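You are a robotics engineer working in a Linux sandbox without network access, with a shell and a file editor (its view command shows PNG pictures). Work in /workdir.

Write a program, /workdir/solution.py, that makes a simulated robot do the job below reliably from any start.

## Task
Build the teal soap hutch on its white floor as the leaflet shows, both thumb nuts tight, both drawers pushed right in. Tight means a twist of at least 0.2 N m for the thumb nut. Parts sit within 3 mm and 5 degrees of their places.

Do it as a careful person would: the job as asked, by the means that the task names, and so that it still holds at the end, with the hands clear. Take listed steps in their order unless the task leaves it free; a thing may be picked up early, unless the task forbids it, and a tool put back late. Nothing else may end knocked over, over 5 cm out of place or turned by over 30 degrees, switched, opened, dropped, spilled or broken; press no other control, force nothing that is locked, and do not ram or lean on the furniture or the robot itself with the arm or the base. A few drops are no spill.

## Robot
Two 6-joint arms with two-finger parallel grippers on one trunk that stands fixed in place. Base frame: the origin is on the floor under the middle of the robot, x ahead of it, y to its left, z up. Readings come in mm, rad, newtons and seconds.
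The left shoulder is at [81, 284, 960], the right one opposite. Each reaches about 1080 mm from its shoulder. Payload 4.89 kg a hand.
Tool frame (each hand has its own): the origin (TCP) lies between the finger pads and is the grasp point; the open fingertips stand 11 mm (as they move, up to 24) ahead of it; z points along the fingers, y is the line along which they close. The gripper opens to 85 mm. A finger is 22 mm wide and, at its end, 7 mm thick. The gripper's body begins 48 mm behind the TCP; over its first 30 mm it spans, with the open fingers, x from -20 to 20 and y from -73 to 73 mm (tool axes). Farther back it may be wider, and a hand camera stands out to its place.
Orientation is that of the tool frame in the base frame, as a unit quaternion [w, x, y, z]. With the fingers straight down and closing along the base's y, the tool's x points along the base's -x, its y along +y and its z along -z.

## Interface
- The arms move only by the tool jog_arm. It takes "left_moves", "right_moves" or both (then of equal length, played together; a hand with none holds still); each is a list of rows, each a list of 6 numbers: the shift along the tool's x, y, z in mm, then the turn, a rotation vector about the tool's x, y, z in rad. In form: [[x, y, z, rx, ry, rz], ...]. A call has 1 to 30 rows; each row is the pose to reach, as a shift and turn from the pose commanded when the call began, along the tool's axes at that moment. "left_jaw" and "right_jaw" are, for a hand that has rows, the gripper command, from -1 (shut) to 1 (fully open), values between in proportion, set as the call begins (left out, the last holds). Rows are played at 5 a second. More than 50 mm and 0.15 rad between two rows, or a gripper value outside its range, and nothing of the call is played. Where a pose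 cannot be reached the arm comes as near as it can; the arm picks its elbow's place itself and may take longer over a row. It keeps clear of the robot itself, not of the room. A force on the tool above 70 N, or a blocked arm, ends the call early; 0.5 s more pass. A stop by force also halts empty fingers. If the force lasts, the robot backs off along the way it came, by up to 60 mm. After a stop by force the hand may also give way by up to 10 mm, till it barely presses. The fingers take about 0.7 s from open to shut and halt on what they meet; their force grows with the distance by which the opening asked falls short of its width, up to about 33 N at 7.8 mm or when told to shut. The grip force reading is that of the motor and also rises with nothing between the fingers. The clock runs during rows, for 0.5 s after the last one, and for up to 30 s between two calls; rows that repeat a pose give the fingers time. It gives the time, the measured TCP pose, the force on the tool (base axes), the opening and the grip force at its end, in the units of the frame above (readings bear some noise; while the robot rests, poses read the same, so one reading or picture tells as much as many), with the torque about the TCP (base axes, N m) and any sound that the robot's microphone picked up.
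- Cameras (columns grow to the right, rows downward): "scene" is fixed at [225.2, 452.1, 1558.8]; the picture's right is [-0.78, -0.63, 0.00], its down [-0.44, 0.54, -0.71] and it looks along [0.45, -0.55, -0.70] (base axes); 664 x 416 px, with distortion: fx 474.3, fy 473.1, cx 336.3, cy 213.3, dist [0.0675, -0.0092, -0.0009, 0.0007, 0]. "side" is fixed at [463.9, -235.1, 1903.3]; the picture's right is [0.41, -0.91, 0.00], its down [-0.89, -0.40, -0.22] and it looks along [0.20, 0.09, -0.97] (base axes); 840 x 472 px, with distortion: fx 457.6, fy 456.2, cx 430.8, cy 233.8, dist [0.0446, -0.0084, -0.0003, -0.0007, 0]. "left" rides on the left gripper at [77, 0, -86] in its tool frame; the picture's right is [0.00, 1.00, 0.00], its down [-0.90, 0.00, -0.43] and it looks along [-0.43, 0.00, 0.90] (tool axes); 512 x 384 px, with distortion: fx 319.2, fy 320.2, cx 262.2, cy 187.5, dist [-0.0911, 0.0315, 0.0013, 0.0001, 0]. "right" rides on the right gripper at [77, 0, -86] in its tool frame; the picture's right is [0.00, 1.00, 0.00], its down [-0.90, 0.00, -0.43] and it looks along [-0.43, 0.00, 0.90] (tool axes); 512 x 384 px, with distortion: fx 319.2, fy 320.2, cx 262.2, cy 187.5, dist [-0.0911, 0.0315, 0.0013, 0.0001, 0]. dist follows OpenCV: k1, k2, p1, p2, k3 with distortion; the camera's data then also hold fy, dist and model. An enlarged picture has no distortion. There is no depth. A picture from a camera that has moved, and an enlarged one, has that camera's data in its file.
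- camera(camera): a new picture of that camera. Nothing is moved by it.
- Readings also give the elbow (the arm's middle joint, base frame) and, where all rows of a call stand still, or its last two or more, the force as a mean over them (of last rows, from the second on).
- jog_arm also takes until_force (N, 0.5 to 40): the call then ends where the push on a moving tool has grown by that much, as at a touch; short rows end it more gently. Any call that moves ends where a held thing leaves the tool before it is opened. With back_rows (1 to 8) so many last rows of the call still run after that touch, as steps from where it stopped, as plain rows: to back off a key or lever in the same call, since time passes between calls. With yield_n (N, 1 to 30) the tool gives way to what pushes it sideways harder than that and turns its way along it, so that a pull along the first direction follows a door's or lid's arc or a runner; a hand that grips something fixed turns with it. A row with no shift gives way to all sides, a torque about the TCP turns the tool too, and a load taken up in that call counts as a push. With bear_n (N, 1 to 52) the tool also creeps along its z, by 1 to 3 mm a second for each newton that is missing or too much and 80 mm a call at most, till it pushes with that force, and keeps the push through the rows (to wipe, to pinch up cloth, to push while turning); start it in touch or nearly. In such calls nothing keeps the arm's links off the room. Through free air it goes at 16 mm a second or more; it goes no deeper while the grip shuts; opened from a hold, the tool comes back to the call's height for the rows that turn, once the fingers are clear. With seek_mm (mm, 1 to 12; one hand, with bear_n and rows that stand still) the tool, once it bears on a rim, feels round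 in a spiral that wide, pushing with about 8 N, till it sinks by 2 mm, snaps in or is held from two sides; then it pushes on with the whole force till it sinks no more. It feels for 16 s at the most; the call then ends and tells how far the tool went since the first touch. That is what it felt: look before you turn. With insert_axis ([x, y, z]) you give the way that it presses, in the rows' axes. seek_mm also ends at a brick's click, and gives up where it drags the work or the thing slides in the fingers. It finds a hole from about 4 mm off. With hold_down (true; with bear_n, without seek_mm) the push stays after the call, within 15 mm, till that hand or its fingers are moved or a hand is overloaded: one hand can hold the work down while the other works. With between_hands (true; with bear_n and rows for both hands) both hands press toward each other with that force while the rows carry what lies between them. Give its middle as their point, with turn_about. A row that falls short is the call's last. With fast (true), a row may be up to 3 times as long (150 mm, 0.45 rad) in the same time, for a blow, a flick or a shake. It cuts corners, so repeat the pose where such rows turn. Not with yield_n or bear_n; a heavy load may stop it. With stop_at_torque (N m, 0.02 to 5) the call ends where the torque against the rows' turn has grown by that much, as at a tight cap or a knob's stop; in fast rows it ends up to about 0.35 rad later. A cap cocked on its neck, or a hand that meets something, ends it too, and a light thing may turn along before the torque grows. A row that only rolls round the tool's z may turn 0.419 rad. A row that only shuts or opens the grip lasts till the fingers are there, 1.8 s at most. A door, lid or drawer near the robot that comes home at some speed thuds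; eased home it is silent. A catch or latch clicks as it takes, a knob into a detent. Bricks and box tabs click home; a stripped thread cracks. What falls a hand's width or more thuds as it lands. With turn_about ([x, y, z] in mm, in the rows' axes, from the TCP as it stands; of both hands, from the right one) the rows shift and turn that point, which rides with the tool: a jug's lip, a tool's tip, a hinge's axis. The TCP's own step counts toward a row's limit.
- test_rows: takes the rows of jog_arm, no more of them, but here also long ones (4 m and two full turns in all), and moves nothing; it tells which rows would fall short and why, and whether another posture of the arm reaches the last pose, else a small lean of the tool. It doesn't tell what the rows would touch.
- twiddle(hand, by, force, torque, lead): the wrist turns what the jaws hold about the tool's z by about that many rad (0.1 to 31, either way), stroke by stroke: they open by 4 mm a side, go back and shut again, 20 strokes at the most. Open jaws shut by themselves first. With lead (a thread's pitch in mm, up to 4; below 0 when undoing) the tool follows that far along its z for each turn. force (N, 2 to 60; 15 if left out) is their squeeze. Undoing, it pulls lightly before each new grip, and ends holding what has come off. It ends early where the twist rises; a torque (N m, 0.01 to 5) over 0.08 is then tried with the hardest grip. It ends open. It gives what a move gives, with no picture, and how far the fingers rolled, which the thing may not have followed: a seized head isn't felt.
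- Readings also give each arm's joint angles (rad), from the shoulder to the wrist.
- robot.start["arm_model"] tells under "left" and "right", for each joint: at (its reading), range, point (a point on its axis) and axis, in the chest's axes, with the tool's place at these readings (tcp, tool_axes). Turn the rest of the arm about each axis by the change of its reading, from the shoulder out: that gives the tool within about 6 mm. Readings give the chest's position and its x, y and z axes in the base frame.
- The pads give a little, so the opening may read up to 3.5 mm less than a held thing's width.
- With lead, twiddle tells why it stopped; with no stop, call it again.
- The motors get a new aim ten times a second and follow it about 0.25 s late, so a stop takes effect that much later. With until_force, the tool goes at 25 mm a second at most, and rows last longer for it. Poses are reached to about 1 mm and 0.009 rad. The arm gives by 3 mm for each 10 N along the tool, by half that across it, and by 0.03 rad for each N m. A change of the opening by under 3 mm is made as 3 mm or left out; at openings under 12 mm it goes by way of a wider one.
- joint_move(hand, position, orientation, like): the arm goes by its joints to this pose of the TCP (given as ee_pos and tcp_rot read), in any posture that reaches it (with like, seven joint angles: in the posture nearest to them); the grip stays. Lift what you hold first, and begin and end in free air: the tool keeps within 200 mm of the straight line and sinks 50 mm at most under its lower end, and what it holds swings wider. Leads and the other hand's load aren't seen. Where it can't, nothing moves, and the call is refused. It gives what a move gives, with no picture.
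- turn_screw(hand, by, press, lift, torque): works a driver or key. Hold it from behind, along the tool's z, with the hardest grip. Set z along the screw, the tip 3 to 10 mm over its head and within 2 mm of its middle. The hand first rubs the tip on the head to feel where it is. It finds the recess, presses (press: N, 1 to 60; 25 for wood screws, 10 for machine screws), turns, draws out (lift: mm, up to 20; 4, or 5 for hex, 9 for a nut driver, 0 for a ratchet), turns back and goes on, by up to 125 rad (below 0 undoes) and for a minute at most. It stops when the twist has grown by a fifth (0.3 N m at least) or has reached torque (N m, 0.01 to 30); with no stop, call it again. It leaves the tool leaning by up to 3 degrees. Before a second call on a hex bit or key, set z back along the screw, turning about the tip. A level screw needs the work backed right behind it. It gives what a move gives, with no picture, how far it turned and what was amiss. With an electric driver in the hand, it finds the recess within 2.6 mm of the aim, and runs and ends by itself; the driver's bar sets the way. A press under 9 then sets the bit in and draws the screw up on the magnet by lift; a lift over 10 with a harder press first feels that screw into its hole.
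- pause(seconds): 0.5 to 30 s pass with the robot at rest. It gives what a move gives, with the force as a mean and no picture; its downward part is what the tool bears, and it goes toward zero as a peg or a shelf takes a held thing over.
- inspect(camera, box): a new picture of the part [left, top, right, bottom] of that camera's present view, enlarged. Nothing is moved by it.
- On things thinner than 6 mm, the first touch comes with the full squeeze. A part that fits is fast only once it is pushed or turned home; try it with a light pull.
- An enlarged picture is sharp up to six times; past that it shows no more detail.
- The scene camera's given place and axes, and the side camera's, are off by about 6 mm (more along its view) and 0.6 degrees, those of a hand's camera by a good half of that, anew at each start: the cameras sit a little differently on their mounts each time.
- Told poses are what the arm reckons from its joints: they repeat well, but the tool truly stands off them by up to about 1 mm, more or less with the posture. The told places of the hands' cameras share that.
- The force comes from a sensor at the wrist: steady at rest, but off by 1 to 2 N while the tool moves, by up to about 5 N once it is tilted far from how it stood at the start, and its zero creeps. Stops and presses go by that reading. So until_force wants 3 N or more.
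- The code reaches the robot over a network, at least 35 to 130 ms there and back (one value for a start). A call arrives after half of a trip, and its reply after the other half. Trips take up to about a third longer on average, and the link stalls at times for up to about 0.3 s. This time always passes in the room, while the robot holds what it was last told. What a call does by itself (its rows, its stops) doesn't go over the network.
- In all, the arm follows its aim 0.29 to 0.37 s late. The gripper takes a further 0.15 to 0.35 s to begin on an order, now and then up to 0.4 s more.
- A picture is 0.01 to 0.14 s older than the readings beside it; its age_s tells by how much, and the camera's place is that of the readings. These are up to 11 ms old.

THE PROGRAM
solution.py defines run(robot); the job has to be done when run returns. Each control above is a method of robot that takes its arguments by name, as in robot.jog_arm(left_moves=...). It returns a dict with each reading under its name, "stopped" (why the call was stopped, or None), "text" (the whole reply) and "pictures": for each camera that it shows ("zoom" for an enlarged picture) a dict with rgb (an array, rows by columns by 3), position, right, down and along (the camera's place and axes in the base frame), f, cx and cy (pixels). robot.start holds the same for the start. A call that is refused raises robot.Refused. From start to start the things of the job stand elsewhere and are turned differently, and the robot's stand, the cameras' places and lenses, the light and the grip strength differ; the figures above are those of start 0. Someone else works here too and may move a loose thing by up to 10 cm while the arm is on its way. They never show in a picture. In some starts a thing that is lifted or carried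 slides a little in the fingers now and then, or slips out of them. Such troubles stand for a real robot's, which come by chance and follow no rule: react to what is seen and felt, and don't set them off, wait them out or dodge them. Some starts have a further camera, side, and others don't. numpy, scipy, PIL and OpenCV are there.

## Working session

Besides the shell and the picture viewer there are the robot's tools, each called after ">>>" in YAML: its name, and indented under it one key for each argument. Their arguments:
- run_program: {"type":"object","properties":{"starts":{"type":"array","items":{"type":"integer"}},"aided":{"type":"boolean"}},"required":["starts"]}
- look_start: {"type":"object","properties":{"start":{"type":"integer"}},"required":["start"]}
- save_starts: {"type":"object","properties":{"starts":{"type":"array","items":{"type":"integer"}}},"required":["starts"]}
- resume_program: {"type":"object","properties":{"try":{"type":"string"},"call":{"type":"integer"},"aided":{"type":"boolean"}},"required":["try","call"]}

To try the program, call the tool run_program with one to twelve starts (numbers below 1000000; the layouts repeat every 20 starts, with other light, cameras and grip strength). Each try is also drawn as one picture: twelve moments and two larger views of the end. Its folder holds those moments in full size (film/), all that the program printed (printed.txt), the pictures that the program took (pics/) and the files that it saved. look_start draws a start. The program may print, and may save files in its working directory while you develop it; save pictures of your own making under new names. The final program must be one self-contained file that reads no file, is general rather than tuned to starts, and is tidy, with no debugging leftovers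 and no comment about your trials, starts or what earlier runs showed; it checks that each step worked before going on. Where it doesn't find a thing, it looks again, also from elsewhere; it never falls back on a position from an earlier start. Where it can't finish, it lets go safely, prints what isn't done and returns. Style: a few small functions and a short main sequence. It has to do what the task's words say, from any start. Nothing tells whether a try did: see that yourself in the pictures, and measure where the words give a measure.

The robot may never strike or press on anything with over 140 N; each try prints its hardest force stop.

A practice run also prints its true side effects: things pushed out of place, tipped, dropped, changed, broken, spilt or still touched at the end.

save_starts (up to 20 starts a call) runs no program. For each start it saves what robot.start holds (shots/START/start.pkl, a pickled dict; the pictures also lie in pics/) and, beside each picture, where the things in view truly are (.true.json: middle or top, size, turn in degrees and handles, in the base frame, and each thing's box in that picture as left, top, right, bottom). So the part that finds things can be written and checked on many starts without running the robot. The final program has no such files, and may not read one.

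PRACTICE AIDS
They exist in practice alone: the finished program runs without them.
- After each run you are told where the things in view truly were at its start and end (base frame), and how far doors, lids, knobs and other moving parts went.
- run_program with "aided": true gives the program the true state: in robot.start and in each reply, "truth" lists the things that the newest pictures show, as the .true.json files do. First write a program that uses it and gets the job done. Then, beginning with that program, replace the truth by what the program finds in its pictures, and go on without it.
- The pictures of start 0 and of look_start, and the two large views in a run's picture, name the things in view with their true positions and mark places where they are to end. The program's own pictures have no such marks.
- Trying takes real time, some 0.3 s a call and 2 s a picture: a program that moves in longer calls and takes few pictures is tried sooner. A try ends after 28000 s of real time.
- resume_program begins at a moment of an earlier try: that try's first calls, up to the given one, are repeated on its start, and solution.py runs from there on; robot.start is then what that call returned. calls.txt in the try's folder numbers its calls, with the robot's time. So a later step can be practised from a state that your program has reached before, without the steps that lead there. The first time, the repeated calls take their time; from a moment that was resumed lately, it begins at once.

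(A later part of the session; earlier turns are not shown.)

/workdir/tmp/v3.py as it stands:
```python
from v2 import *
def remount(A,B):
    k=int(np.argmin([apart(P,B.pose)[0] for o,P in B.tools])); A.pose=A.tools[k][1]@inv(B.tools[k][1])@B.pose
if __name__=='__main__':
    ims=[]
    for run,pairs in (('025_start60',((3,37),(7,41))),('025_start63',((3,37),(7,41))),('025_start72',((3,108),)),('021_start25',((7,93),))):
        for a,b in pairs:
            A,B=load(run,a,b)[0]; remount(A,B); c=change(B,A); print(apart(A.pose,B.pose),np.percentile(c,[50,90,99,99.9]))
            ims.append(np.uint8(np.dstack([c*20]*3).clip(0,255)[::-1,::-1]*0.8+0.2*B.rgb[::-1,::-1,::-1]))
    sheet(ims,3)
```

```bash
cd /workdir; cat src/e_find.py src/b2_search.py
```

```text
# ---------------------------------------------------------------- finding the parts

LYING = np.array([4, 4, 0.3, 1e-4, 1e-4, 0.04])
LEVELS = (0, 8, 17, FLOOR_TOP + 69, FLOOR_TOP + CHEEK_HEIGHT + 15)  # of the bench and of the parts that things can fall on
SEEN = 0.4  # the likeness from which a thing counts as found
STILL_THERE = 0.28  # that which will do where it is expected
SURE = 0.6  # and that at which a search ends at once
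OVERVIEWS = [(613, 12, ((330, -260), (30, -560))), (720, -4, ((430, -130), (170, -430))), (520, 20, ((230, -330), (-70, -630)))]


def overview(cell, number):
    """Takes pictures of the whole bench, from one of a few sets of places."""
    x, tilt, pairs = OVERVIEWS[number]
    for places in pairs:
        for arm, y in sorted(zip(cell.arms, places), key=lambda pair: -abs(pair[1])):
            arm.travel(shift(x, y, BENCH + 420) @ fingers_down(0, tilt), WIDE)
        for arm in cell.arms:
            picture = arm.snap()
            cell.shots[arm].append(picture)
            if cell.first_shots.setdefault((arm, places), picture) is not picture:
                picture.compare(cell.first_shots[arm, places])


def look_round(cell, thing, enlarged=False, arm=None):
    """Pictures of a thing and what stands round it, from several sides, by the nearer arm if none is named."""
    arm, pictures = arm or min(cell.arms, key=lambda arm: abs(arm.shoulder[1, 3] - thing.pose[1, 3])), []
    arm.other.park()
    for yaw, pitch, distance in ((0, 25, 260), (70, 50, 340), (0, 55, 420), (-70, 50, 340)):
        arm.watch(placed(thing.pose, thing.corners), fingers_down(yaw, pitch)[:3, 2], distance)
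        pictures.append(arm.snap(surroundings(thing, [thing.pose]), thing.detail) if enlarged else arm.snap())
    return pictures


def surroundings(thing, poses):
    """Points that a picture has to hold to show a thing in these poses with what is next to it."""
    rim = thing.corners + 15 * np.sign(thing.corners - thing.corners.mean(0))
    return np.vstack([placed(pose, rim) for pose in poses])


def clearances(cell, thing, pose):
    """How far the thing's points, in this pose, would be from the bench and all other things; below 0 they are inside."""
    points = placed(pose, np.vstack([thing.dots, thing.boxes.mean(1)]))
    return np.min([points[:, 2] - BENCH, *(other.distance(points) for other in cell.others(thing) + cell.fences)], axis=0)


def likeliest(cell, survey, thing, lies, count):
    """The poses, out of these ways to lie, at which the survey shows the thing best and it would rest on something."""
    low, high = cell.span[0] - (0, 50), cell.span[1] + (0, 50)
    poses = (pose for pose in survey.guesses(thing, lies) if (low < pose[:2, 3]).all() and (pose[:2, 3] < high).all())
    return list(itertools.islice((pose for pose in poses if -5 < clearances(cell, thing, pose).min() < 7), count))


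def best_first(options):
    return sorted(options, key=lambda option: -option[0])


def find(cell, thing, lies):
    """Finds a thing in the pictures so far, or else in further ones from elsewhere."""
    for number in (1, 2, None):
        survey = Survey(sum(cell.shots.values(), []), cell.things)
        options = best_first(likeness(survey.pictures, thing.at(pose), cell.things, LYING, wobble=(1.5, 0.004))
                             for pose in likeliest(cell, survey, thing, lies, 5))
        if options and options[0][0] > SEEN:
            thing.pose = options[0][1]
            return cell.things.append(thing)
        if number:
            overview(cell, number)
    raise Failure(f"the {thing.name} was not found")


def find_rack(cell, rack, lies, slots):
    """Finds a rack by its looks together with those of the parts in its slots."""
    loaded = Thing(rack.name, rack.solids + [solid for part, slot in slots.items() for solid in moved(slot, part.solids)])
    find(cell, loaded, lies)
    for thing, slot in {rack: SAME, **slots}.items():
        thing.pose = loaded.pose @ slot
    cell.things[-1:] = rack, *slots


def calibrate(cell, arm):
    """Finds how the camera sits on its hand, and with that more exactly where the things are."""
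    spreads = {thing: LYING / 3 for thing in cell.things}
    arm.mount = arm.mount @ fit(cell.shots[arm], [], spreads, wobble=(0.3, 0.0007), mount=(3, 0.006))[1]


def deal_out(parts):
    """Parts that are alike keep their order from right to left."""
    poses = sorted((part.pose for part in parts), key=lambda pose: pose[1, 3])
    for part, pose in zip(sorted(parts, key=lambda part: part.home.pose[1, 3]), poses):
        part.pose = pose


def find_all(cell, parts):
    """Finds the floor and all parts, the large ones first."""
    dowels, (right, left, back, board, bar, top), nuts, drawers = parts[:4], parts[4:10], parts[10:12], parts[12:]
    overview(cell, 0)
    find(cell, cell.floor, flat())
    cell.fences = [Thing("leaflet", [box("white", (200, 400), both(1400), (0, 280))], cell.floor.pose)]
    for arm in cell.arms:
        calibrate(cell, arm)
    for part in (top, board, *drawers):
        find(cell, part, part.lies)
    find_rack(cell, Thing("comb", comb_shape()), flat(5), {right: SAME, left: shift(0, 70), back: shift(5, 135.5) @ turn(Z, 90)})
    cell.unseen = []
    for arm, middle in zip(cell.arms, (right, cell.floor)):
        cell.shots[arm] += look_round(cell, middle, arm=arm)
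        for _ in range(2):
            calibrate(cell, arm)
    for part in nuts:
        find(cell, part, part.lies)
    find_rack(cell, Thing("rests", rests_shape()), flat(29, 3, 180), {bar: SAME})
    find_rack(cell, Thing("dowel strip", strip_shape()), flat(5, span=180), {part: shift(0, y) for part, y in zip(dowels, PEGS)})
    for alike in (dowels, nuts, drawers):
        deal_out(alike)
    settle(cell, parts)


def settle(cell, parts):
    points = np.vstack([thing.points()[:, :2] for thing in cell.things])
    cell.span = points.min(0) - 15, points.max(0)
    for part in parts:
        part.home = part.home._replace(pose=cell.floor.pose @ part.home.pose)


# ---------------------------------------------------------------- finding a part again

def refit(cell, pictures, part, pose, wobble):
    """Fits a part that may lie aslant. An upright pose is a little likelier, one in the air or inside things much less so."""
    spread = np.repeat([5, max(0.07, 8 / part.size)], 3)
    for scale in (1, 0.4):
        score, pose = likeness(pictures, part.at(pose), cell.others(part), spread * scale, wobble=wobble)
    pose = max((pose @ alike for alike in part.alike), key=lambda pose: round(pose[2, 2], 1))
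    gaps, sunk = clearances(cell, part, pose), BENCH - placed(pose, part.dots)[:, 2].min()
    amiss = max(gaps.min() - 6, -gaps.min() - 2 - part.sinks * pose[2, 2] ** 2, sunk - 1, 0)
    return (score + 0.03 * pose[2, 2] - 0.05 * amiss) * ((gaps < 1.5).mean() < 0.8), pose


def suspects(cell, part, hunches):
    """Poses at which a lost part may lie, each with how well it fits there; the best come first."""
    survey = Survey(sum(cell.shots.values(), []), cell.others(part))
    poses = likeliest(cell, survey, part, part.lies, 3)
    if part.falls:
        poses += likeliest(cell, survey, part, [shift(z=BENCH + level) @ fall for level in LEVELS for fall in part.falls], 10)
    else:
        bounds = (*cell.span[0] - 50, BENCH), (*cell.span[1] + 50, BENCH + 250)
        poses += tumbled(survey.pictures, part, cell.others(part) + cell.fences, bounds)[:12]
    options = [refit(cell, survey.pictures, part, pose, (1.5, 0.004)) for pose in hunches + poses]
    return best_first((score * (1 if k < len(hunches) else 0.4 + 0.6 * fresh_share(survey.pictures, part.at(pose))), pose)
                      for k, (score, pose) in enumerate(options))


def close_look(cell, part):
    """Fits a suspect from close by; a small part is tried in each way that it can lie."""
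    pictures, middle = look_round(cell, part, True), part.corners.mean(0)
    poses = [shift(*placed(part.pose, middle) - placed(fall, middle)) @ fall for fall in part.falls if part.size < 50]
    return best_first(refit(cell, pictures, part, pose, (0.7, 0.001)) for pose in [part.pose, *poses])[0]


def search(cell, part, origin):
    """Finds a part that has been moved or has fallen since it lay at origin."""
    cell.shots, last, found = {arm: [] for arm in cell.arms}, part.pose, [(0, part.pose)]
    for number in range(len(OVERVIEWS)):
        overview(cell, number)
        if number == 1:
            cell.shots[None] = look_round(cell, part.at(shift(*last[:2, 3], BENCH)))
        for score, part.pose in suspects(cell, part, [origin, last, part.home.pose])[:2]:
            if score > STILL_THERE and found[0][0] < SURE:
                found = best_first([*found, close_look(cell, part)])
        score, part.pose = found[0]
        if score > SURE - 0.07 * number:
            return
    raise Failure(f"the {part.name} was not found again")

# ---------------------------------------------------------------- searching the bench

CELL = 4.0
AREA_LOW, AREA_CELLS = np.array([440.0, -1020.0]), np.array([200, 430])


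class Survey:
    """The colour slopes that several pictures agree on, in level planes over the bench.

    What the known things hide is left out, and so are their own edges and what has not changed.
    """

    def __init__(self, pictures, known):
        self.pictures, self.planes, self.sources = pictures, {}, []
        for picture in pictures:
            near, look, _ = render(picture, known)
            near[(look != np.roll(look, 1, 0)) | (look != np.roll(look, 1, 1))] = 1
            near[cv2.dilate(np.uint8(picture.fresh), np.ones((13, 13))) == 0] = 1
            lab = cv2.GaussianBlur(picture.lab, (0, 0), picture.f / 330) * np.float32([0.5, 1, 1])
            self.sources.append(np.dstack([lab, cv2.dilate(near, np.ones((3, 3)))]))

    def plane(self, height):
        level = round(height / 5)
        if level not in self.planes:
            xs, ys = np.meshgrid(*(AREA_LOW[k] + CELL * np.arange(AREA_CELLS[k]) for k in (0, 1)), indexing="ij")
            total, count = 0, 0
            for picture, source in zip(self.pictures, self.sources):
                pixels, depth = picture.project(np.dstack([xs, ys, np.full_like(xs, 5 * level)]))
                view = cv2.remap(source, pixels.astype(np.float32), None, cv2.INTER_LINEAR, borderValue=(0, 0, 0, 1))
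                seen = cv2.erode(np.uint8(view[..., 3] * np.maximum(depth - 8, 10) < 1), np.ones((3, 3)))
                slope = np.dstack(np.gradient(view[..., :3], axis=(0, 1))).transpose(2, 0, 1)
                total, count = total + seen * slope / (np.linalg.norm(slope, axis=0) + 3), count + seen
            self.planes[level] = np.float32(total / (count + 1.0))
        return self.planes[level]

    def match(self, thing, pose):
        """For every cell of the bench, how well the thing would fit there, lying as in pose."""
        eye = shift(-300, 0, pose[2, 3] + 470) @ turn(Y, 147) @ turn(Z, -90)
        model = Picture(dict(f=400, cx=160, cy=160, rgb=np.zeros((320, 320, 3)), position=eye[:3, 3],
                             right=eye[:3, 0], down=eye[:3, 1], along=eye[:3, 2]), SAME)
        ghost = thing.at(pose)
        points, _, across, step, _ = outline(model, ghost, render(model, [ghost]))
        way = unit(leverage(model, points, across, SAME)[:, :2])
        weights = np.float32(way[:, :, None] * unit(step * [0.5, 1, 1])[:, None]).reshape(-1, 6)
        chosen = np.flatnonzero(step.any(1))
        chosen, inner = chosen[::len(chosen) // 90 + 1], AREA_CELLS - 90
        score = np.zeros(inner, np.float32)
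        for k in chosen:
            i, j = np.round(points[k, :2] / CELL).astype(int).clip(-45, 45) + 45
            score += np.einsum("c,cij->ij", weights[k], self.plane(points[k, 2])[:, i:i + inner[0], j:j + inner[1]])
        return score / max(len(chosen), 1)

    def guesses(self, thing, lies):
        """The likeliest poses of a thing, out of all places and the given ways to lie."""
        lies, scores = np.array(lies), np.array([self.match(thing, lie) for lie in lies])
        for _ in range(400):
            k, i, j = np.unravel_index(scores.argmax(), scores.shape)
            yield shift(*(AREA_LOW + CELL * (np.array([i, j]) + 45))) @ lies[k]
            alike = (np.abs(lies - lies[k]) < [0.55, 0.55, 0.55, 12]).all((1, 2))
            scores[alike, max(i - 5, 0):i + 6, max(j - 5, 0):j + 7] = -1


def stain(picture, colours, known):
    """Gives, for points, 1 where the picture shows one of the colours and nothing known accounts for it,
    -1 where it shows another, and 0 where it can't tell."""
    near, _, expected = render(picture, known)
    shown, expected = (hue(lab.reshape(-1, 3)).reshape(near.shape) for lab in (picture.lab, expected))
    mine = np.isin(shown, hue(np.array([LAB[colour] for colour in colours]))) & (picture.lab[..., 0] > 18)
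    votes = cv2.GaussianBlur(np.where(mine, shown != expected, -1).astype(np.float32), (0, 0), 2)
    votes[[0, -1]] = votes[:, [0, -1]] = 0

    def vote(points):
        pixels, depth = picture.project(points)
        u, v = np.moveaxis(pixels.clip(0, picture.size - 1).astype(int), -1, 0)
        return np.where(points[..., 2] < BENCH - 4, -2, votes[v, u] * (near[v, u] * (depth - 10) < 1)).mean(-1)
    return vote


def tumbled(pictures, thing, known, bounds):
    """The poses, turned anyhow, in which a large thing covers the most of its colours that is not accounted for."""
    random, middle, size = np.random.default_rng(0), thing.dots.mean(0), np.ptp(thing.dots, axis=0)
    dots = (random.choice(thing.dots, 150) - middle) * np.sqrt(random.uniform(0.3, 1.1, (150, 1)))
    votes = {picture: stain(picture, {face[2] for face in thing.faces} & {"white", "teal"}, known) for picture in pictures}

    def cover(places, axes):
        points = dots @ axes.swapaxes(-1, -2) + places[..., None, :]
        sights = (np.einsum("...i,...ij->...j", unit(places - picture.pose[:3, 3]), axes) for picture in pictures)
        return sum(vote(points) * (np.abs(sight) @ (1 / size)) for vote, sight in zip(votes.values(), sights))

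    places = random.uniform(*bounds, (30000, 3))
    axes = Rotation.random(len(places), random).as_matrix()
    keep = np.argsort(-cover(places, axes))[:300]
    places, axes = places[keep], axes[keep]
    for scale in np.geomspace(1, 0.04, 25):
        steps = random.normal(size=(len(places), 30, 6)) * scale * (np.arange(30) > 0)[:, None]
        places = places[:, None] + 40 * steps[..., :3]
        axes = Rotation.from_rotvec(0.6 * steps[..., 3:].reshape(-1, 3)).as_matrix().reshape(-1, 30, 3, 3) @ axes[:, None]
        covers = cover(places, axes)
        keep = np.argsort(-covers.max(1))[:round(60 + 240 * scale)]
        places, axes = (tried[keep, covers[keep].argmax(1)] for tried in (places, axes))
    poses = []
    for place, rotation in zip(places, Rotation.from_matrix(axes).as_rotvec()):
        pose = twist(np.r_[place, rotation]) @ shift(*-middle)
        if all(max(apart(pose, other)) > 20 for other in poses):
            poses.append(pose)
    return poses
```

```bash
cd /workdir; cat src/f_build.py
```

```text
# ---------------------------------------------------------------- taking a part

def glance(cell, arm, part):
    """Measures with one picture where the part lies; tells whether it is still there."""
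    spread = np.sqrt(np.square([[2, 2, 0.3], [0.005, 0.005, 0.02]]) @ part.pose[:3, :3] ** 2).ravel()
    score, pose = likeness([arm.snap(part.points(), part.detail)], part, cell.others(part), spread, wobble=(0.1, 0.0003))
    if score > STILL_THERE:
        part.pose = pose
    return score > STILL_THERE


def grasp(arm, grip):
    """Shuts the fingers; tells whether the part is between them."""
    arm.jaws(0)
    return abs(arm.opening - grip.width + 1) < 3.5


def approach(cell, plan, part):
    """Leads the open fingers to their grip, after a look whether the part is still there."""
    arm, grip = plan.arm, plan.take @ plan.grip.pose
    arm.other.park()
    arm.travel(part.pose @ grip @ shift(z=-STAND_OFF), wider(plan.grip))
    if not glance(cell, arm, part):
        raise Trouble(f"the {part.name} is not where it was")
    arm.slide(part.pose @ grip @ shift(z=-48))
    arm.slide(part.pose @ grip, 5, until_force=8)


def take(cell, plan, part):
    arm = plan.arm
    approach(cell, plan, part)
    if not grasp(arm, plan.grip):
        arm.jaws(wider(plan.grip))
        raise Trouble(f"the fingers missed the {part.name}")
    part.pose = part.pose @ plan.take
    arm.load, arm.grip = part, inv(part.pose) @ arm.pose
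    for pose in [move @ arm.aim for move in way_out(part)]:
        arm.slide(pose, 10)


def drag(cell, plan, part):
    """Presses the open fingertips on a part that no grip gets at, and drags it to the goal."""
    arm = plan.arm
    approach(cell, plan, part)
    arm.play([arm.aim] * 8, bear_n=10)
    arm.slide(plan.goal.pose @ inv(part.pose) @ arm.aim, 3, bear_n=10)
    part.pose = plan.goal.pose
    draw_back(arm)


# ---------------------------------------------------------------- putting a part in

SNUG = np.array([1.5, 1.5, 1.5, 0.006, 0.006, 0.006])
NUDGES = [(0, 0), (0, 0), (0, 1), (0, -1), (1, 0), (-1, 0)]
PITCH = 1.0
TIGHT = 0.2  # N m


def observe(plan, part, along):
    """Takes the other hand's camera to the front or the side of the goal, whichever looks more nearly along a line."""
    arm, way = plan.arm, plan.way
    sight = max((X, -arm.other.side * Y), key=lambda sight: abs(sight @ along))
    arm.other.watch(surroundings(part, [part.pose, plan.goal.pose]), sight - 0.6 * Z,
                    keep_off=[pose @ arm.grip for pose in way.held + way.after])


def measure(cell, plan, part, guesses, thorough=False):
    """Measures the part against the things that take it; tells whether it was seen.

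    Guesses are poses with their spreads, the likeliest first. Both cameras take a picture;
    to be thorough the free one takes another from a right angle.
    """
    points, free = surroundings(part, [pose for pose, _ in guesses]), plan.arm.other
    pictures = [plan.arm.snap(points, part.detail), free.snap(points, part.detail)]
    if thorough:
        observe(plan, part, pictures[1].pose[:3, 0])
        pictures.append(free.snap(points, part.detail))
    fit(pictures, cell.things, {}, cell.hutch, wobble=(2, 0.003))
    mates, options = [thing for thing in cell.hutch if thing.name in plan.goal.mates], []
    for pose, spread in guesses:
        score, pose = likeness(pictures, part.at(pose), cell.others(part), spread, mates, wobble=(0.7, 0.001))
        options.append((score - 0.05 * bool(options), pose))
        if options[0][0] > 0.85:
            break
    score, part.pose = max(options, key=lambda option: option[0])
    return score > STILL_THERE


def measure_grip(cell, plan, thorough=False):
    """Finds how the load sits in the fingers: as before, or slid or swung between the pads.
    Gives by how much that has changed, which is without end if it is not seen."""
    arm, part = plan.arm, plan.arm.load
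    across, before = np.abs(arm.grip[:3, 1]), part.pose
    moves = [shift(z=-3), shift(z=-15), *(turn_at(arm.pose[:3, 3], arm.pose[:3, 1], angle) for angle in (-12, 12, -24, 24, -36, 36))]
    guesses = [(before, SNUG), *((move @ before, np.r_[5 - 3.5 * across, 0.005 + 0.06 * across]) for move in moves)]
    if not (measure(cell, plan, part, guesses[:3], thorough) or measure(cell, plan, part, guesses, not thorough)):
        part.pose = before
        return np.inf
    arm.grip = inv(part.pose) @ arm.pose
    return offset(part, before)


def line_up(cell, plan):
    """Holds the load right at the start of its way in; gives that way."""
    arm, change = plan.arm, measure_grip(cell, plan)
    point = placed(arm.grip @ inv(plan.grip.pose), plan.grip.point)
    way = best_way(cell, arm, arm.load, plan.grip._replace(pose=arm.grip, point=point), plan.goal, [plan.way.turn], SLACK)
    for _ in range(3):
        if change + way.cost < np.inf:
            arm.slide(way.held[0] @ arm.grip, 8)
            change = measure_grip(cell, plan, thorough=True)
            if change < 3:
                return way
    raise Trouble(f"the {arm.load.name} does not sit right in the fingers")


def follow(arm, poses, finish):
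    """Leads the load gently through the poses and finishes there; tells whether that worked, and backs out if not."""
    back = []
    for pose in poses:
        back.insert(0, arm.aim)
        stride = np.clip(apart(arm.load.pose, pose)[0] / 10, 1.2, 5)
        if arm.slide(pose @ arm.grip, stride, until_force=7) and offset(arm.load, pose) > 2.5:
            break
    else:
        if finish():
            return True
    for pose in back:
        arm.slide(pose, 8)
    return False


def put_in(cell, plan, part):
    arm = plan.arm
    arm.travel(READY @ plan.way.held[0] @ arm.grip)
    observe(plan, part, arm.pose[:3, 1])
    for nudge in NUDGES:
        way = line_up(cell, plan)
        if follow(arm, [shift(*nudge) @ pose for pose in way.held], lambda: way.finish(cell, plan, way)):
            return
        arm.slide(READY @ arm.aim, 8)
    raise Trouble(f"the {part.name} does not go in")


# ---------------------------------------------------------------- the last touch for each kind of part

def release(plan, depth=14):
    """Lowers the load till it rests on something, and opens the fingers."""
    plan.arm.slide(shift(z=-depth) @ plan.arm.aim, 1.2, until_force=4)
    plan.arm.load = None
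    plan.arm.jaws(wider(plan.grip))


def draw_back(arm):
    arm.slide(arm.aim @ shift(z=-40), 5, until_force=5)


def check(cell, plan, part):
    """Draws the hand back and measures where the part has ended, once more if that seems off its goal."""
    draw_back(plan.arm)
    for thorough in (False, True):
        seen = measure(cell, plan, part, [(plan.goal.pose, SNUG), (part.pose, 4 * SNUG)], thorough)
        if seen and offset(part, plan.goal.pose) < SEATED:
            break
    if not seen:
        raise Trouble(f"the {part.name} is not where it was put")
    return True


def set_down(cell, plan, way):
    part = plan.arm.load
    release(plan)
    return check(cell, plan, part)


def feet_in(cell, plan):
    """Tells whether both corners of the leaning panel are seen in the grooves."""
    seen = measure_grip(cell, plan) < np.inf
    heights = placed(inv(plan.goal.pose) @ plan.arm.load.pose, plan.arm.load.corners)[:, 2]
    print("  feet", heights.reshape(2, 2, 2).min((0, 2)) - CHEEK_HEIGHT)
    return seen and heights.reshape(2, 2, 2).min((0, 2)).max() < CHEEK_HEIGHT - 1.6


def lower_in(cell, plan, way):
    return feet_in(cell, plan) and follow(plan.arm, way.after, lambda: set_down(cell, plan, way))


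def reach_under(cell, arm, part, poses):
    """Leads the open fingers under the panel, if they get there; gives the poses that let it down and draw them out."""
    if strain(arm, poses, poses, WIDE, cell.obstacles(part), SLACK) == np.inf or not arm.route(poses[0]):
        return []
    arm.travel(poses[0], WIDE)
    return poses[:1] if arm.slide(poses[1], 12) else poses[2:]


def stand_up(cell, plan, way):
    """Pushes the leaning panel upright, so that it slides down its grooves, on the other hand's fingers if they reach."""
    arm, part, home = plan.arm, plan.arm.load, plan.goal.pose
    if not feet_in(cell, plan):
        return False
    way_down = reach_under(cell, arm.other, part, way.helper)
    leaning, arm.load = arm.aim, None
    arm.jaws(wider(plan.grip) - 4)
    arm.slide(way.after[0] @ arm.grip, 4, opening=LOOSE)
    arm.slide(way.after[1] @ arm.grip, 3, until_force=5)
    for pose in way_down:
        arm.other.slide(pose, 5, until_force=10)
    part.pose = home
    observe(plan, part, X)
    measure(cell, plan, part, [(home, SNUG), (home @ shift(z=CHEEK_HEIGHT), 4 * SNUG)])
    if offset(part, home) < 50:
        return check(cell, plan, part)
    arm.slide(leaning, 3, until_force=5)
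    if not grasp(arm, plan.grip):
        raise Trouble("the back panel is stuck in its grooves")
    arm.load, part.pose = part, arm.pose @ inv(arm.grip)
    return False


def felt_twist(arm, centre):
    """The twist that the wrist feels about the upright line through the centre."""
    lever = (arm.pose[:3, 3] - centre) / 1000
    return arm.read("ft_torque")[2] + np.cross(lever, arm.read("ft_force"))[2]


def wind(plan, stroke, limit):
    """Turns the gripped nut by one stroke and lets go. Where the twist reaches the limit, the hand creeps on
    till that is ample or grows no more. Gives the twist that the nut then took."""
    arm, centre, twists = plan.arm, plan.goal.pose[:3, 3], []
    ample = felt_twist(arm, centre) + 2.3 * TIGHT
    if arm.play(stroke, stop_at_torque=limit):
        for count in range(14):
            arm.play([turn_at(centre, Z, -2.5) @ arm.aim] * 3)
            twists.append(felt_twist(arm, centre))
            if twists[-1] > ample or count - np.argmax(twists) > 3:
                break
    arm.jaws(wider(plan.grip))
    print("  twist", twists and round(np.mean(sorted(twists)[-2:]) - felt_twist(arm, centre), 2))
    return np.mean(sorted(twists)[-2:]) - felt_twist(arm, centre) if twists else 0.0


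def screw_on(cell, plan, way):
    """Turns the nut down stroke by stroke, slowly once it nears the roof, till it is tight.
    The more strokes in a row say so, the less margin is kept for the sensor's noise."""
    def swing(start, end, step):
        return [way.after[0] @ turn(Z, -angle) @ arm.grip for angle in np.linspace(start, end, int(abs(end - start) / step) + 2)[1:]]

    arm, part = plan.arm, plan.arm.load
    arm.slide(shift(z=-6) @ arm.aim, 1, until_force=4)
    seen = measure_grip(cell, plan) < np.inf
    height = part.pose[2, 3] - plan.goal.pose[2, 3]
    if not seen or height > 8.2:
        return False
    span, lift, twists, arm.load = apart(way.after[0], way.after[-1])[1], shift(z=height - 1), [0.0], None
    while height > -7 and len(twists) < 90:
        if not grasp(arm, plan.grip):
            arm.jaws(wider(plan.grip))
            raise (Trouble if len(twists) < 4 else Failure)("the fingers missed the thumb nut")
        step, limit = (7.6, 2.2 * TIGHT) if height > 1.5 else (4.1, 1.25 * TIGHT)
        twists.append(wind(plan, [lift @ pose for pose in swing(0, span, step)], limit))
        if any(min(twists[-count:]) > TIGHT * (1 + count ** -2) for count in (1, 2, 3)):
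            part.pose = plan.goal.pose
            draw_back(arm)
            return True
        angle = apart(way.after[0] @ arm.grip, arm.aim)[1]
        height, lift = height - PITCH * angle / 360, SAME
        arm.play(swing(angle, 0, 7.6))
        arm.sync()
    raise Failure("the thumb nut does not get tight")


def push_home(cell, plan, way):
    """Lets the drawer go, half way in, and eases it home with the fingertips, one on each side of its knob."""
    arm, part, options = plan.arm, plan.arm.load, []
    release(plan)
    draw_back(arm)
    for grip in pinches([(-80, 0, 24)], 0, 26, range(30, 71, 10)):
        near = [shift(-18) @ part.pose @ grip.pose, shift(-8) @ plan.goal.pose @ grip.pose]
        options.append((strain(arm, near, near, wider(grip), cell.obstacles(part)) + 99 * (near[0][0, 2] < 0), near, grip))
    _, near, grip = min(options, key=lambda option: option[0])
    arm.travel(near[0] @ shift(z=-20), wider(grip))
    arm.slide(near[0], 10)
    arm.slide(near[1], 3, until_force=8)
    part.pose = plan.goal.pose
    for _ in range(3):
        touched = arm.slide(shift(16) @ arm.aim, 0.6, until_force=4)
        gap = part.distance(gripper(round(arm.opening)).at(arm.pose).points()).min()
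        print("  gap", gap)
        if touched and gap < 1.5:
            draw_back(arm)
            return True
    raise Failure("the drawer does not go right in")


# ---------------------------------------------------------------- the job

def handle(cell, part, next_plan):
    """Moves the part by one plan after another, starting afresh from wherever a mishap leaves it."""
    plan = origin = None
    for _ in range(8):
        plan = way_back(cell, plan, part, origin) if plan and plan.arm.load else next_plan(cell, part)
        if plan is None:
            return
        try:
            if plan.way.finish is drag:
                origin = part.pose
                drag(cell, plan, part)
                continue
            if not plan.arm.load:
                origin = part.pose @ plan.take
                take(cell, plan, part)
            put_in(cell, plan, part)
        except Trouble as trouble:
            print(f"Trying again: {trouble}.")
            if not plan.arm.load:
                draw_back(plan.arm)
                search(cell, part, origin)
    raise Failure(f"the {part.name} does not get to its place")


def stand_clear(arm):
    """Sets down what the hand may still hold, and takes the arm out of the way."""
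    with contextlib.suppress(Failure):
        if arm.load:
            part, arm.load = arm.load, None
            arm.slide(shift(z=BENCH - 5 - part.points()[:, 2].min()) @ arm.aim, 3, until_force=4)
            arm.jaws(min(arm.opening + 14, WIDE))
            draw_back(arm)
        arm.park()


def run(robot):
    cell = Cell(robot)
    parts = [*map(dowel, HOLES), cheek("right cheek", -1), cheek("left cheek", 1), panel(), shelf(), rod(), roof(),
             nut(-1), nut(1), drawer(1), drawer(-1)]
    try:
        find_all(cell, parts)
        handle(cell, parts[9], functools.partial(way_aside, built=parts[:9]))
        for part in parts:
            handle(cell, part, way_home)
            part.pose = part.home.pose
            cell.hutch.append(part)
    except Failure as failure:
        print(f"Stopped: {failure}. Not done:", ", ".join(part.name for part in parts if part not in cell.hutch))
    for arm in cell.arms:
        stand_clear(arm)
```

View /workdir/tmp/m1.png

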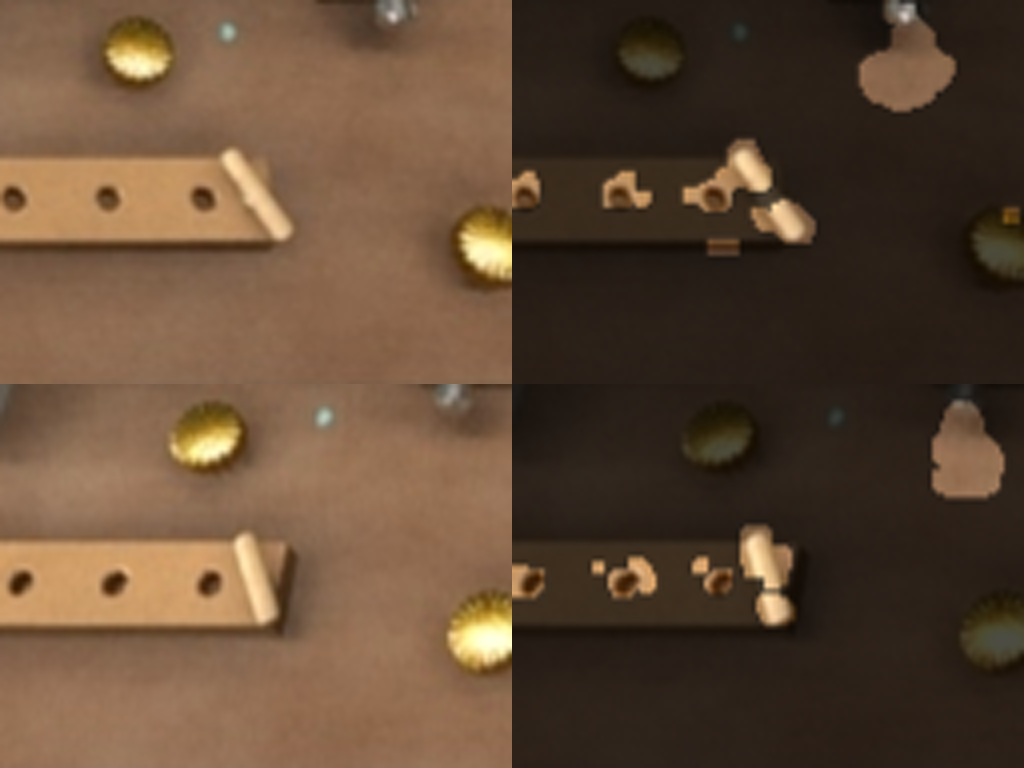

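```bash
cd /workdir; cat tmp/t3.py; cat tmp/t5.py
```

```text
from v3 import *
HUTCH=[]
def cellof(run,ns,refs=(3,4,7,8)):
    pics,things,h=load(run,*ns); HUTCH[:]=h; F=things[0].pose
    if not any(t.name=='rests' for t in things): things.append(Thing('rests',rests_shape(),F@shift(-5,215,29)@turn(Z,90)))
    if not any(t.name=='comb' for t in things): things.append(Thing('comb',comb_shape(),F@shift(-20,279.5,5)))
    for A,B in zip(load(run,*refs)[0],pics): remount(A,B); B.compare(A)
    c=type('C',(Cell,),{'__init__':lambda s:None})(); c.things=things; c.floor=things[0]; c.shots={0:pics}; c.fences=[Thing("leaflet", [box("white", (200, 400), both(1400), (0, 280))], F)]
    settle(c,[t for t in things if isinstance(t,Part)]); return c
def show(c,part,hunches,truth):
    t0=time.time(); S=suspects(c,part,hunches)
    print(part.name,'truth',truth,*[f'\n   {s:.2f} {placed(p,part.corners.mean(0))} {p[:3,2]}' for s,p in S[:4]],round(time.time()-t0)); return S
def close(c,run,ns,part):
    import lib
    pics=load(run,*ns)[0]; lib.look_round=lambda *a:pics; lib.nearest_arm=lambda *a:None; t0=time.time()
    s,part.pose=close_look(c,part); print(f'  close {s:.2f}',placed(part.pose,part.corners.mean(0)),np.round(part.pose[:3,2],2).tolist(),round(time.time()-t0)); return [overlay(p,[part],c.others(part)) for p in pics]
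def lost(c,name): return max([t for t in c.things if t.name==name and t not in HUTCH and (name=='dowel' or t.pose[1,3]>-100)],key=lambda t:t.pose[2,3]-t.pose[1,3]/100)
if __name__=='__main__':
    ims=[]
    for run,ns,name,origin,truth,cl in [('025_start60',(37,38,41,42),'dowel',(651,172,745),(655,170,767),(70,72,74,76)),('025_start63',(37,38,41,42),'dowel',(651,221,745),(795,17,775),(70,74,76)),
        ('025_start72',(108,109,112,113),'dowel',(700,193,745),(700,193,762),(124,126,128,130)),('021_start25',(89,90,93,94),'dowel',(650,57,745),'?',None),('025_start67',(442,443,446,447),'thumb nut',(709,13,740),(690,-21,748,180),(450,452,454,456))][int(sys.argv[1]):int(sys.argv[2])]:
        c=cellof(run,ns); part=lost(c,name); S=show(c,part,[shift(*origin),part.pose],truth); part.pose=S[0][1]
        ims+=[np.uint8(p.rgb[::-1,::-1,::-1]*(0.3+0.7*p.fresh[::-1,::-1,None])) for p in c.shots[0][::2]]
        if cl: ims+=close(c,run,cl,part)[-1:]
        else: ims.append(ims[0]*0)
    sheet(ims,3,f'/workdir/tmp/m{1+int(sys.argv[1])//3}.png')
from t3 import *
c=cellof('027_start102',(154,155,158,159)); part=lost(c,'dowel'); ims=[]
for p in c.shots[0]:
    u,v=p.project(np.array([651,202,761.]))[0]; print(u,v)
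    if 0<u<512 and 0<v<384:
        for im in (p.rgb,np.uint8(p.rgb*(0.3+0.7*p.fresh[...,None]))):
            ims.append(cv2.resize(cv2.getRectSubPix(np.ascontiguousarray(im[:,:,::-1]),(128,96),(u,v)),(512,384),interpolation=cv2.INTER_CUBIC)[::-1,::-1])
sheet(ims,2,'/workdir/tmp/m1.png')
```

```bash
cd /workdir; cat src/b_see.py
```

```text
# ---------------------------------------------------------------- fitting shapes to pictures

LAB = {"bench": (42, 10, 16), "white": (72, 1, 4), "teal": (55, -30, -3), "wood": (50, 14, 30),
       "brass": (42, 5, 42), "steel": (42, 0, 2), "dark": (12, 2, 3)}
BEVEL = 0.6  # the radius to which the parts' edges are rounded


class Picture:
    """An undistorted picture; its pose has the columns right, down, along and position."""

    def __init__(self, data, mount):
        self.f, self.centre = data["f"], np.array([data["cx"], data["cy"]])
        self.pose = shift(*data["position"])
        axes = np.array([data["right"], data["down"], data["along"]]).T
        self.pose[:3, :3] = Rotation.from_matrix(axes).as_matrix()
        self.pose = self.pose @ mount
        rgb = cv2.GaussianBlur(data["rgb"].astype(np.float32) / 255, (0, 0), 0.7)
        self.lab = cv2.cvtColor(rgb, cv2.COLOR_RGB2Lab)
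        self.size = np.array(self.lab.shape[1::-1])
        self.hands, self.fresh = [], np.ones(self.lab.shape[:2], bool)

    def project(self, points):
        """Pixels and depths of points of the base frame."""
        local = placed(inv(self.pose), points)
        return local[..., :2] / np.maximum(local[..., 2:], 1) * self.f + self.centre, local[..., 2]

    def compare(self, earlier):
        """Marks as fresh only the pixels near those that differ from an earlier picture from the same place."""
        pixels = np.dstack(np.indices(self.fresh.shape)[::-1])
        points = placed(self.pose, 600 * np.insert((pixels - self.centre) / self.f, 2, 1, axis=2))
        old = cv2.remap(earlier.lab, np.float32(earlier.project(points)[0]), None, cv2.INTER_LINEAR, borderMode=cv2.BORDER_REPLICATE)
        new, old = (np.dstack([60 * np.log(lab[..., 0] + 16), 100 * lab[..., 1:] / (lab[..., :1] + 16)]) for lab in (self.lab, old))
        new, square = new - np.median(new - old, axis=(0, 1)), np.ones((3, 3))
        change = np.linalg.norm(new - new.clip(cv2.erode(old, square), cv2.dilate(old, square)), axis=2)
        self.fresh = cv2.dilate(np.uint8(cv2.blur(change, (3, 3)) > 5), square) > 0


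def render(picture, things):
    """The nearness (one over depth), look and colour that each pixel ought to have."""
    near = np.zeros(picture.size[::-1], np.float32)
    index = np.zeros(near.shape, np.int32)
    looks, colours = [hash(("bench", 0, 0, 2))], [LAB["bench"]]
    for thing in things + picture.hands:
        view = inv(picture.pose) @ thing.pose
        for corners, normal, colour, rounded in thing.faces:
            local, facing = placed(view, corners), view[:3, :3] @ normal
            if facing @ local[0] >= 0 or local[:, 2].min() < 8:
                continue
            pixels = local[:, :2] / local[:, 2:] * picture.f + picture.centre
            low = np.maximum(pixels.min(0).astype(int), 0)
            high = np.minimum(pixels.max(0).astype(int) + 2, picture.size)
            if (high <= low).any():
                continue
            inside = np.zeros((high - low)[::-1], np.uint8)
            cv2.fillPoly(inside, [np.round((pixels - low) * 16).astype(np.int32)], 1, shift=4)
            u, v = ((np.arange(low[k], high[k]) - picture.centre[k]) / picture.f for k in (0, 1))
            nearness = (facing[0] * u + facing[1] * v[:, None] + facing[2]) / (facing @ local[0])
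            nearness = nearness.clip(1 / local[:, 2].max(), 1 / local[:, 2].min())
            window = np.s_[low[1]:high[1], low[0]:high[0]]
            front = (inside > 0) & (nearness > near[window])
            near[window][front], index[window][front] = nearness[front], len(looks)
            way = () if rounded else np.round(2 * thing.pose[:3, :3] @ normal).astype(int).tolist()
            looks.append(hash((colour, *way)))
            colours.append(LAB[colour])
    return cv2.erode(near, np.ones((3, 3))), np.array(looks)[index], np.array(colours, np.float32)[index]


def outline(picture, thing, rendering):
    """Points on the edges of a thing that the picture ought to show.

    Gives the points, their pixels, the direction across the edge, the colour step to expect
    in that direction, and whether the edge stands apart from others.
    """
    a, b = placed(thing.pose, thing.edges[:, 0]), placed(thing.pose, thing.edges[:, 1])
    normals = thing.edges[:, 2:] @ thing.pose[:3, :3].T
    front = np.einsum("eki,ei->ek", normals, picture.pose[:3, 3] - a) > 0
    sharp = (normals[:, 0] * normals[:, 1]).sum(1) < 0.8
    corner = normals.sum(1)
    rim = unit(np.cross(b - a, a - picture.pose[:3, 3]))
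    rim = np.where(front.all(1)[:, None], unit(corner), rim * np.sign((rim * corner).sum(1))[:, None])
    a, b = (end + BEVEL * sharp[:, None] * (rim - corner) for end in (a, b))
    (from_pixel, from_depth), (to_pixel, to_depth) = picture.project(a), picture.project(b)
    shown = ((front.sum(1) == 1) | (front.all(1) & sharp)) & (np.minimum(from_depth, to_depth) > 20)
    counts = np.ceil(np.linalg.norm(to_pixel - from_pixel, axis=1) / 4).clip(1, 300).astype(int) * shown
    edge = np.repeat(np.arange(len(a)), counts)
    along = (np.arange(len(edge)) - (np.cumsum(counts) - counts)[edge] + 0.5) / counts[edge]
    points = a[edge] + along[:, None] * (b - a)[edge]
    pixels, depth = picture.project(points)
    across = unit(to_pixel - from_pixel)[edge, ::-1] * [1, -1]
    near, look, colour = rendering

    def beside(image, offset):
        u, v = np.round(pixels + offset * across).clip(0, picture.size - 1).astype(int).T
        return image[v, u]

    keep = ((pixels > 5) & (pixels < picture.size - 6)).all(1) & (beside(near, 0) * (depth - 2) < 1)
    keep &= beside(look, -1.6) != beside(look, 1.6)
    alone = (beside(look, -4) == beside(look, -1.6)) & (beside(look, 4) == beside(look, 1.6))
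    step = beside(colour, 1.6) - beside(colour, -1.6)
    return points[keep], pixels[keep], across[keep], step[keep], alone[keep]


def contrast(picture, pixels, across, step, reach):
    """How strong an edge of the expected sense is at each pixel from -reach to reach across."""
    line = pixels[:, None] + np.arange(-reach - 1, reach + 2)[:, None] * across[:, None]
    aside = 1.2 * across[:, None, ::-1] * [1, -1]
    lab = sum(cv2.remap(picture.lab, (line + k * aside).astype(np.float32), None, cv2.INTER_LINEAR,
                        borderMode=cv2.BORDER_REPLICATE) for k in (-1, 0, 1)) / 3
    slope = (lab[:, 2:] - lab[:, :-2]) / 2
    sense = np.einsum("npi,ni->np", unit(slope), unit(step * [0.5, 1, 1]))
    return np.linalg.norm(slope, axis=2) * np.where(step.any(1)[:, None], (1 + 2 * sense).clip(0, 1), 1)


def leverage(picture, points, across, pose):
    """How far each point moves across its edge, in pixels, for a small step of pose."""
    local = placed(inv(picture.pose), points)
    inward = -(across * local[:, :2]).sum(1) / local[:, 2]
    pull = np.c_[across, inward] * picture.f / local[:, 2:] @ picture.pose[:3, :3].T @ pose[:3, :3]
    return np.c_[pull, np.cross(placed(inv(pose), points), pull)]


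def best_step(strength, rows, spread, expected):
    """The step, within about its spread, that lays the most points on edges."""
    if len(rows) < 10:
        return np.zeros(6)
    strength = cv2.GaussianBlur((strength / (strength + 3)).astype(np.float32), (7, 1), 1.2)
    strength[:, [0, -1]] = strength.mean()
    reach, random = strength.shape[1] // 2, np.random.default_rng(0)
    best, some = np.zeros((1, 6)), np.arange(len(rows))[::len(rows) // 400 + 1]
    for scale in (1.0, 0.4, 0.2, 0.1):
        steps = np.r_[best, best[random.integers(len(best), size=2000)] + random.normal(size=(2000, 6)) * spread * scale]
        at = np.round(steps @ rows[some].T + expected[some] + reach).astype(int).clip(0, 2 * reach)
        score = strength[some, at].mean(1) - 0.003 * ((steps / spread) ** 2).sum(1)
        best = steps[np.argsort(-score)[:20]]
    return best[0]


def nearest_peaks(strength, expected, width):
    """For each point the offset of the edge near the expected one, and how much it counts."""
    before, here, after = strength[:, :-2], strength[:, 1:-1], strength[:, 2:]
    offset = np.arange(here.shape[1]) - here.shape[1] // 2
    offset = offset + (0.5 * (before - after) / np.minimum(before + after - 2 * here, -1e-6)).clip(-1, 1)
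    peak = (here >= before) & (here > after)
    weight = peak * here ** 2 / (here ** 2 + 2) * np.exp(-0.5 * ((offset - expected[:, None]) / width) ** 2)
    pick = np.arange(len(weight)), weight.argmax(1)
    return offset[pick], weight[pick]


def edge_samples(pictures, scene, things, movers, reach):
    """For each point on the things' outlines: how the movers and the mount shift it, the contrast
    across it, how far to trust it, and the numbers of its thing and its picture."""
    samples = []
    for picture in pictures:
        rendering = render(picture, things + [thing for thing in scene if thing not in things])
        for k, thing in enumerate(things):
            points, pixels, across, step, alone = outline(picture, thing, rendering)
            if len(points):
                rows = np.zeros((len(points), len(movers) + 1, 6))
                rows[:, -1] = rows[:, movers.index(picture)] = -leverage(picture, points, across, picture.pose)
                if thing in movers:
                    rows[:, k] = leverage(picture, points, across, thing.pose)
                samples.append((rows.reshape(len(points), -1), contrast(picture, pixels, across, step, reach),
                                np.where(alone, 0.3, 0.04), np.full(len(points), k), np.full(len(points), movers.index(picture))))
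    return [np.concatenate(column) for column in zip(*samples)]


def fit(pictures, scene, spreads, anchors=(), wobble=(1e-3, 1e-6), mount=(1e-3, 1e-6)):
    """Moves things, each by about its spread at most, till their edges lie on those in the pictures.

    Anchors are things that stay. Each picture may be off by wobble (mm, rad), and all of them
    together by mount. Gives the share of its edges that each thing was found to have, and the
    correction of the mount.
    """
    things, movers = [*spreads, *anchors], [*spreads, *pictures]
    spread = np.concatenate([*spreads.values(), *[np.repeat(wobble, 3)] * len(pictures), np.repeat(mount, 3)])
    moved = np.zeros(len(spread))
    for reach, widths in ((30, (3, 2, 1.5)), (8, (2.5, 1.5, 1, 1)), (4, (1.2, 1, 0.8, 0.8))):
        samples = edge_samples(pictures, scene, things, movers, reach)
        if not samples:
            return dict.fromkeys(things, 0.0), SAME
        rows, strength, trust, owner, source = samples
        expected = np.zeros(len(rows))
        for k in reversed(range(len(movers) if reach > 10 else 0)):
            block, mine = np.s_[6 * k:6 * k + 6], (owner == k) & (k < len(spreads))
            mine |= (source == k) & ((owner >= len(spreads)) | (mount[0] > 1))
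            room = spread[block] + spread[-6:] * (k >= len(spreads))
            expected += rows[:, block] @ best_step(strength[mine], rows[mine, block], room, expected[mine])
        for width in widths:
            offset, weight = nearest_peaks(strength, expected, width)
            weighted = rows.T * (weight * trust)
            step = np.linalg.solve(weighted @ rows + np.diag(spread ** -2.0), weighted @ offset - moved / spread ** 2)
            expected = rows @ step
        moved += step
        for k, mover in enumerate(movers):
            mover.pose = mover.pose @ twist(step[6 * k:6 * k + 6] + step[-6:] * (mover in pictures))
    found = {thing: share(rows[owner == k, 6 * k:6 * k + 3], weight[owner == k] > 0.2) for k, thing in enumerate(things[:len(spreads)])}
    return found, twist(moved[-6:])


def share(pulls, found):
    """The share of edge points that were found; it is less if those that fix one direction are missing."""
    ways, slack = unit(pulls), 6 * np.eye(3)
    worst = eigh(ways[found].T @ ways[found] + slack, ways.T @ ways + slack, eigvals_only=True)[0]
    plain = found.sum() / (len(found) + 5)
    return np.sqrt(plain * min(plain, worst))


def hue(lab):
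    """Which of a few plain colours each pixel is nearest to, however brightly it is lit."""
    plain = np.array([LAB[colour] for colour in ("bench", "white", "teal", "brass")], float)
    return cdist(*(c[:, 1:] / (c[:, :1] + 16) for c in (lab, plain))).argmin(1)


def colour_share(pictures, thing, scene):
    """The share of a thing's pixels that have the colour they ought to."""
    others, right = [t for t in scene if t is not thing], []
    for picture in pictures:
        near, _, colour = render(picture, others + [thing])
        mine = near > render(picture, others)[0]
        right += list(hue(picture.lab[mine]) == hue(colour[mine]))
    return sum(right) / (len(right) + 5)


def fresh_share(pictures, thing):
    """The share of a thing's points at which the pictures have changed."""
    fresh = []
    for picture in pictures:
        pixels = np.round(picture.project(thing.points())[0]).astype(int)
        u, v = pixels[((pixels >= 0) & (pixels < picture.size)).all(1)].T
        fresh += list(picture.fresh[v, u])
    return sum(fresh) / (len(fresh) + 1)


def likeness(pictures, thing, scene, spread, anchors=(), wobble=(1e-3, 1e-6)):
    """Fits a copy of the thing to the pictures; gives how well it fits, from 0 to 1, and its pose."""
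    ghost, views = thing.at(thing.pose), [copy.copy(picture) for picture in pictures]
    edges = fit(views, scene, {ghost: spread}, anchors, wobble)[0][ghost]
    return edges * (0.4 + 0.6 * colour_share(views, ghost, scene)), ghost.pose
```

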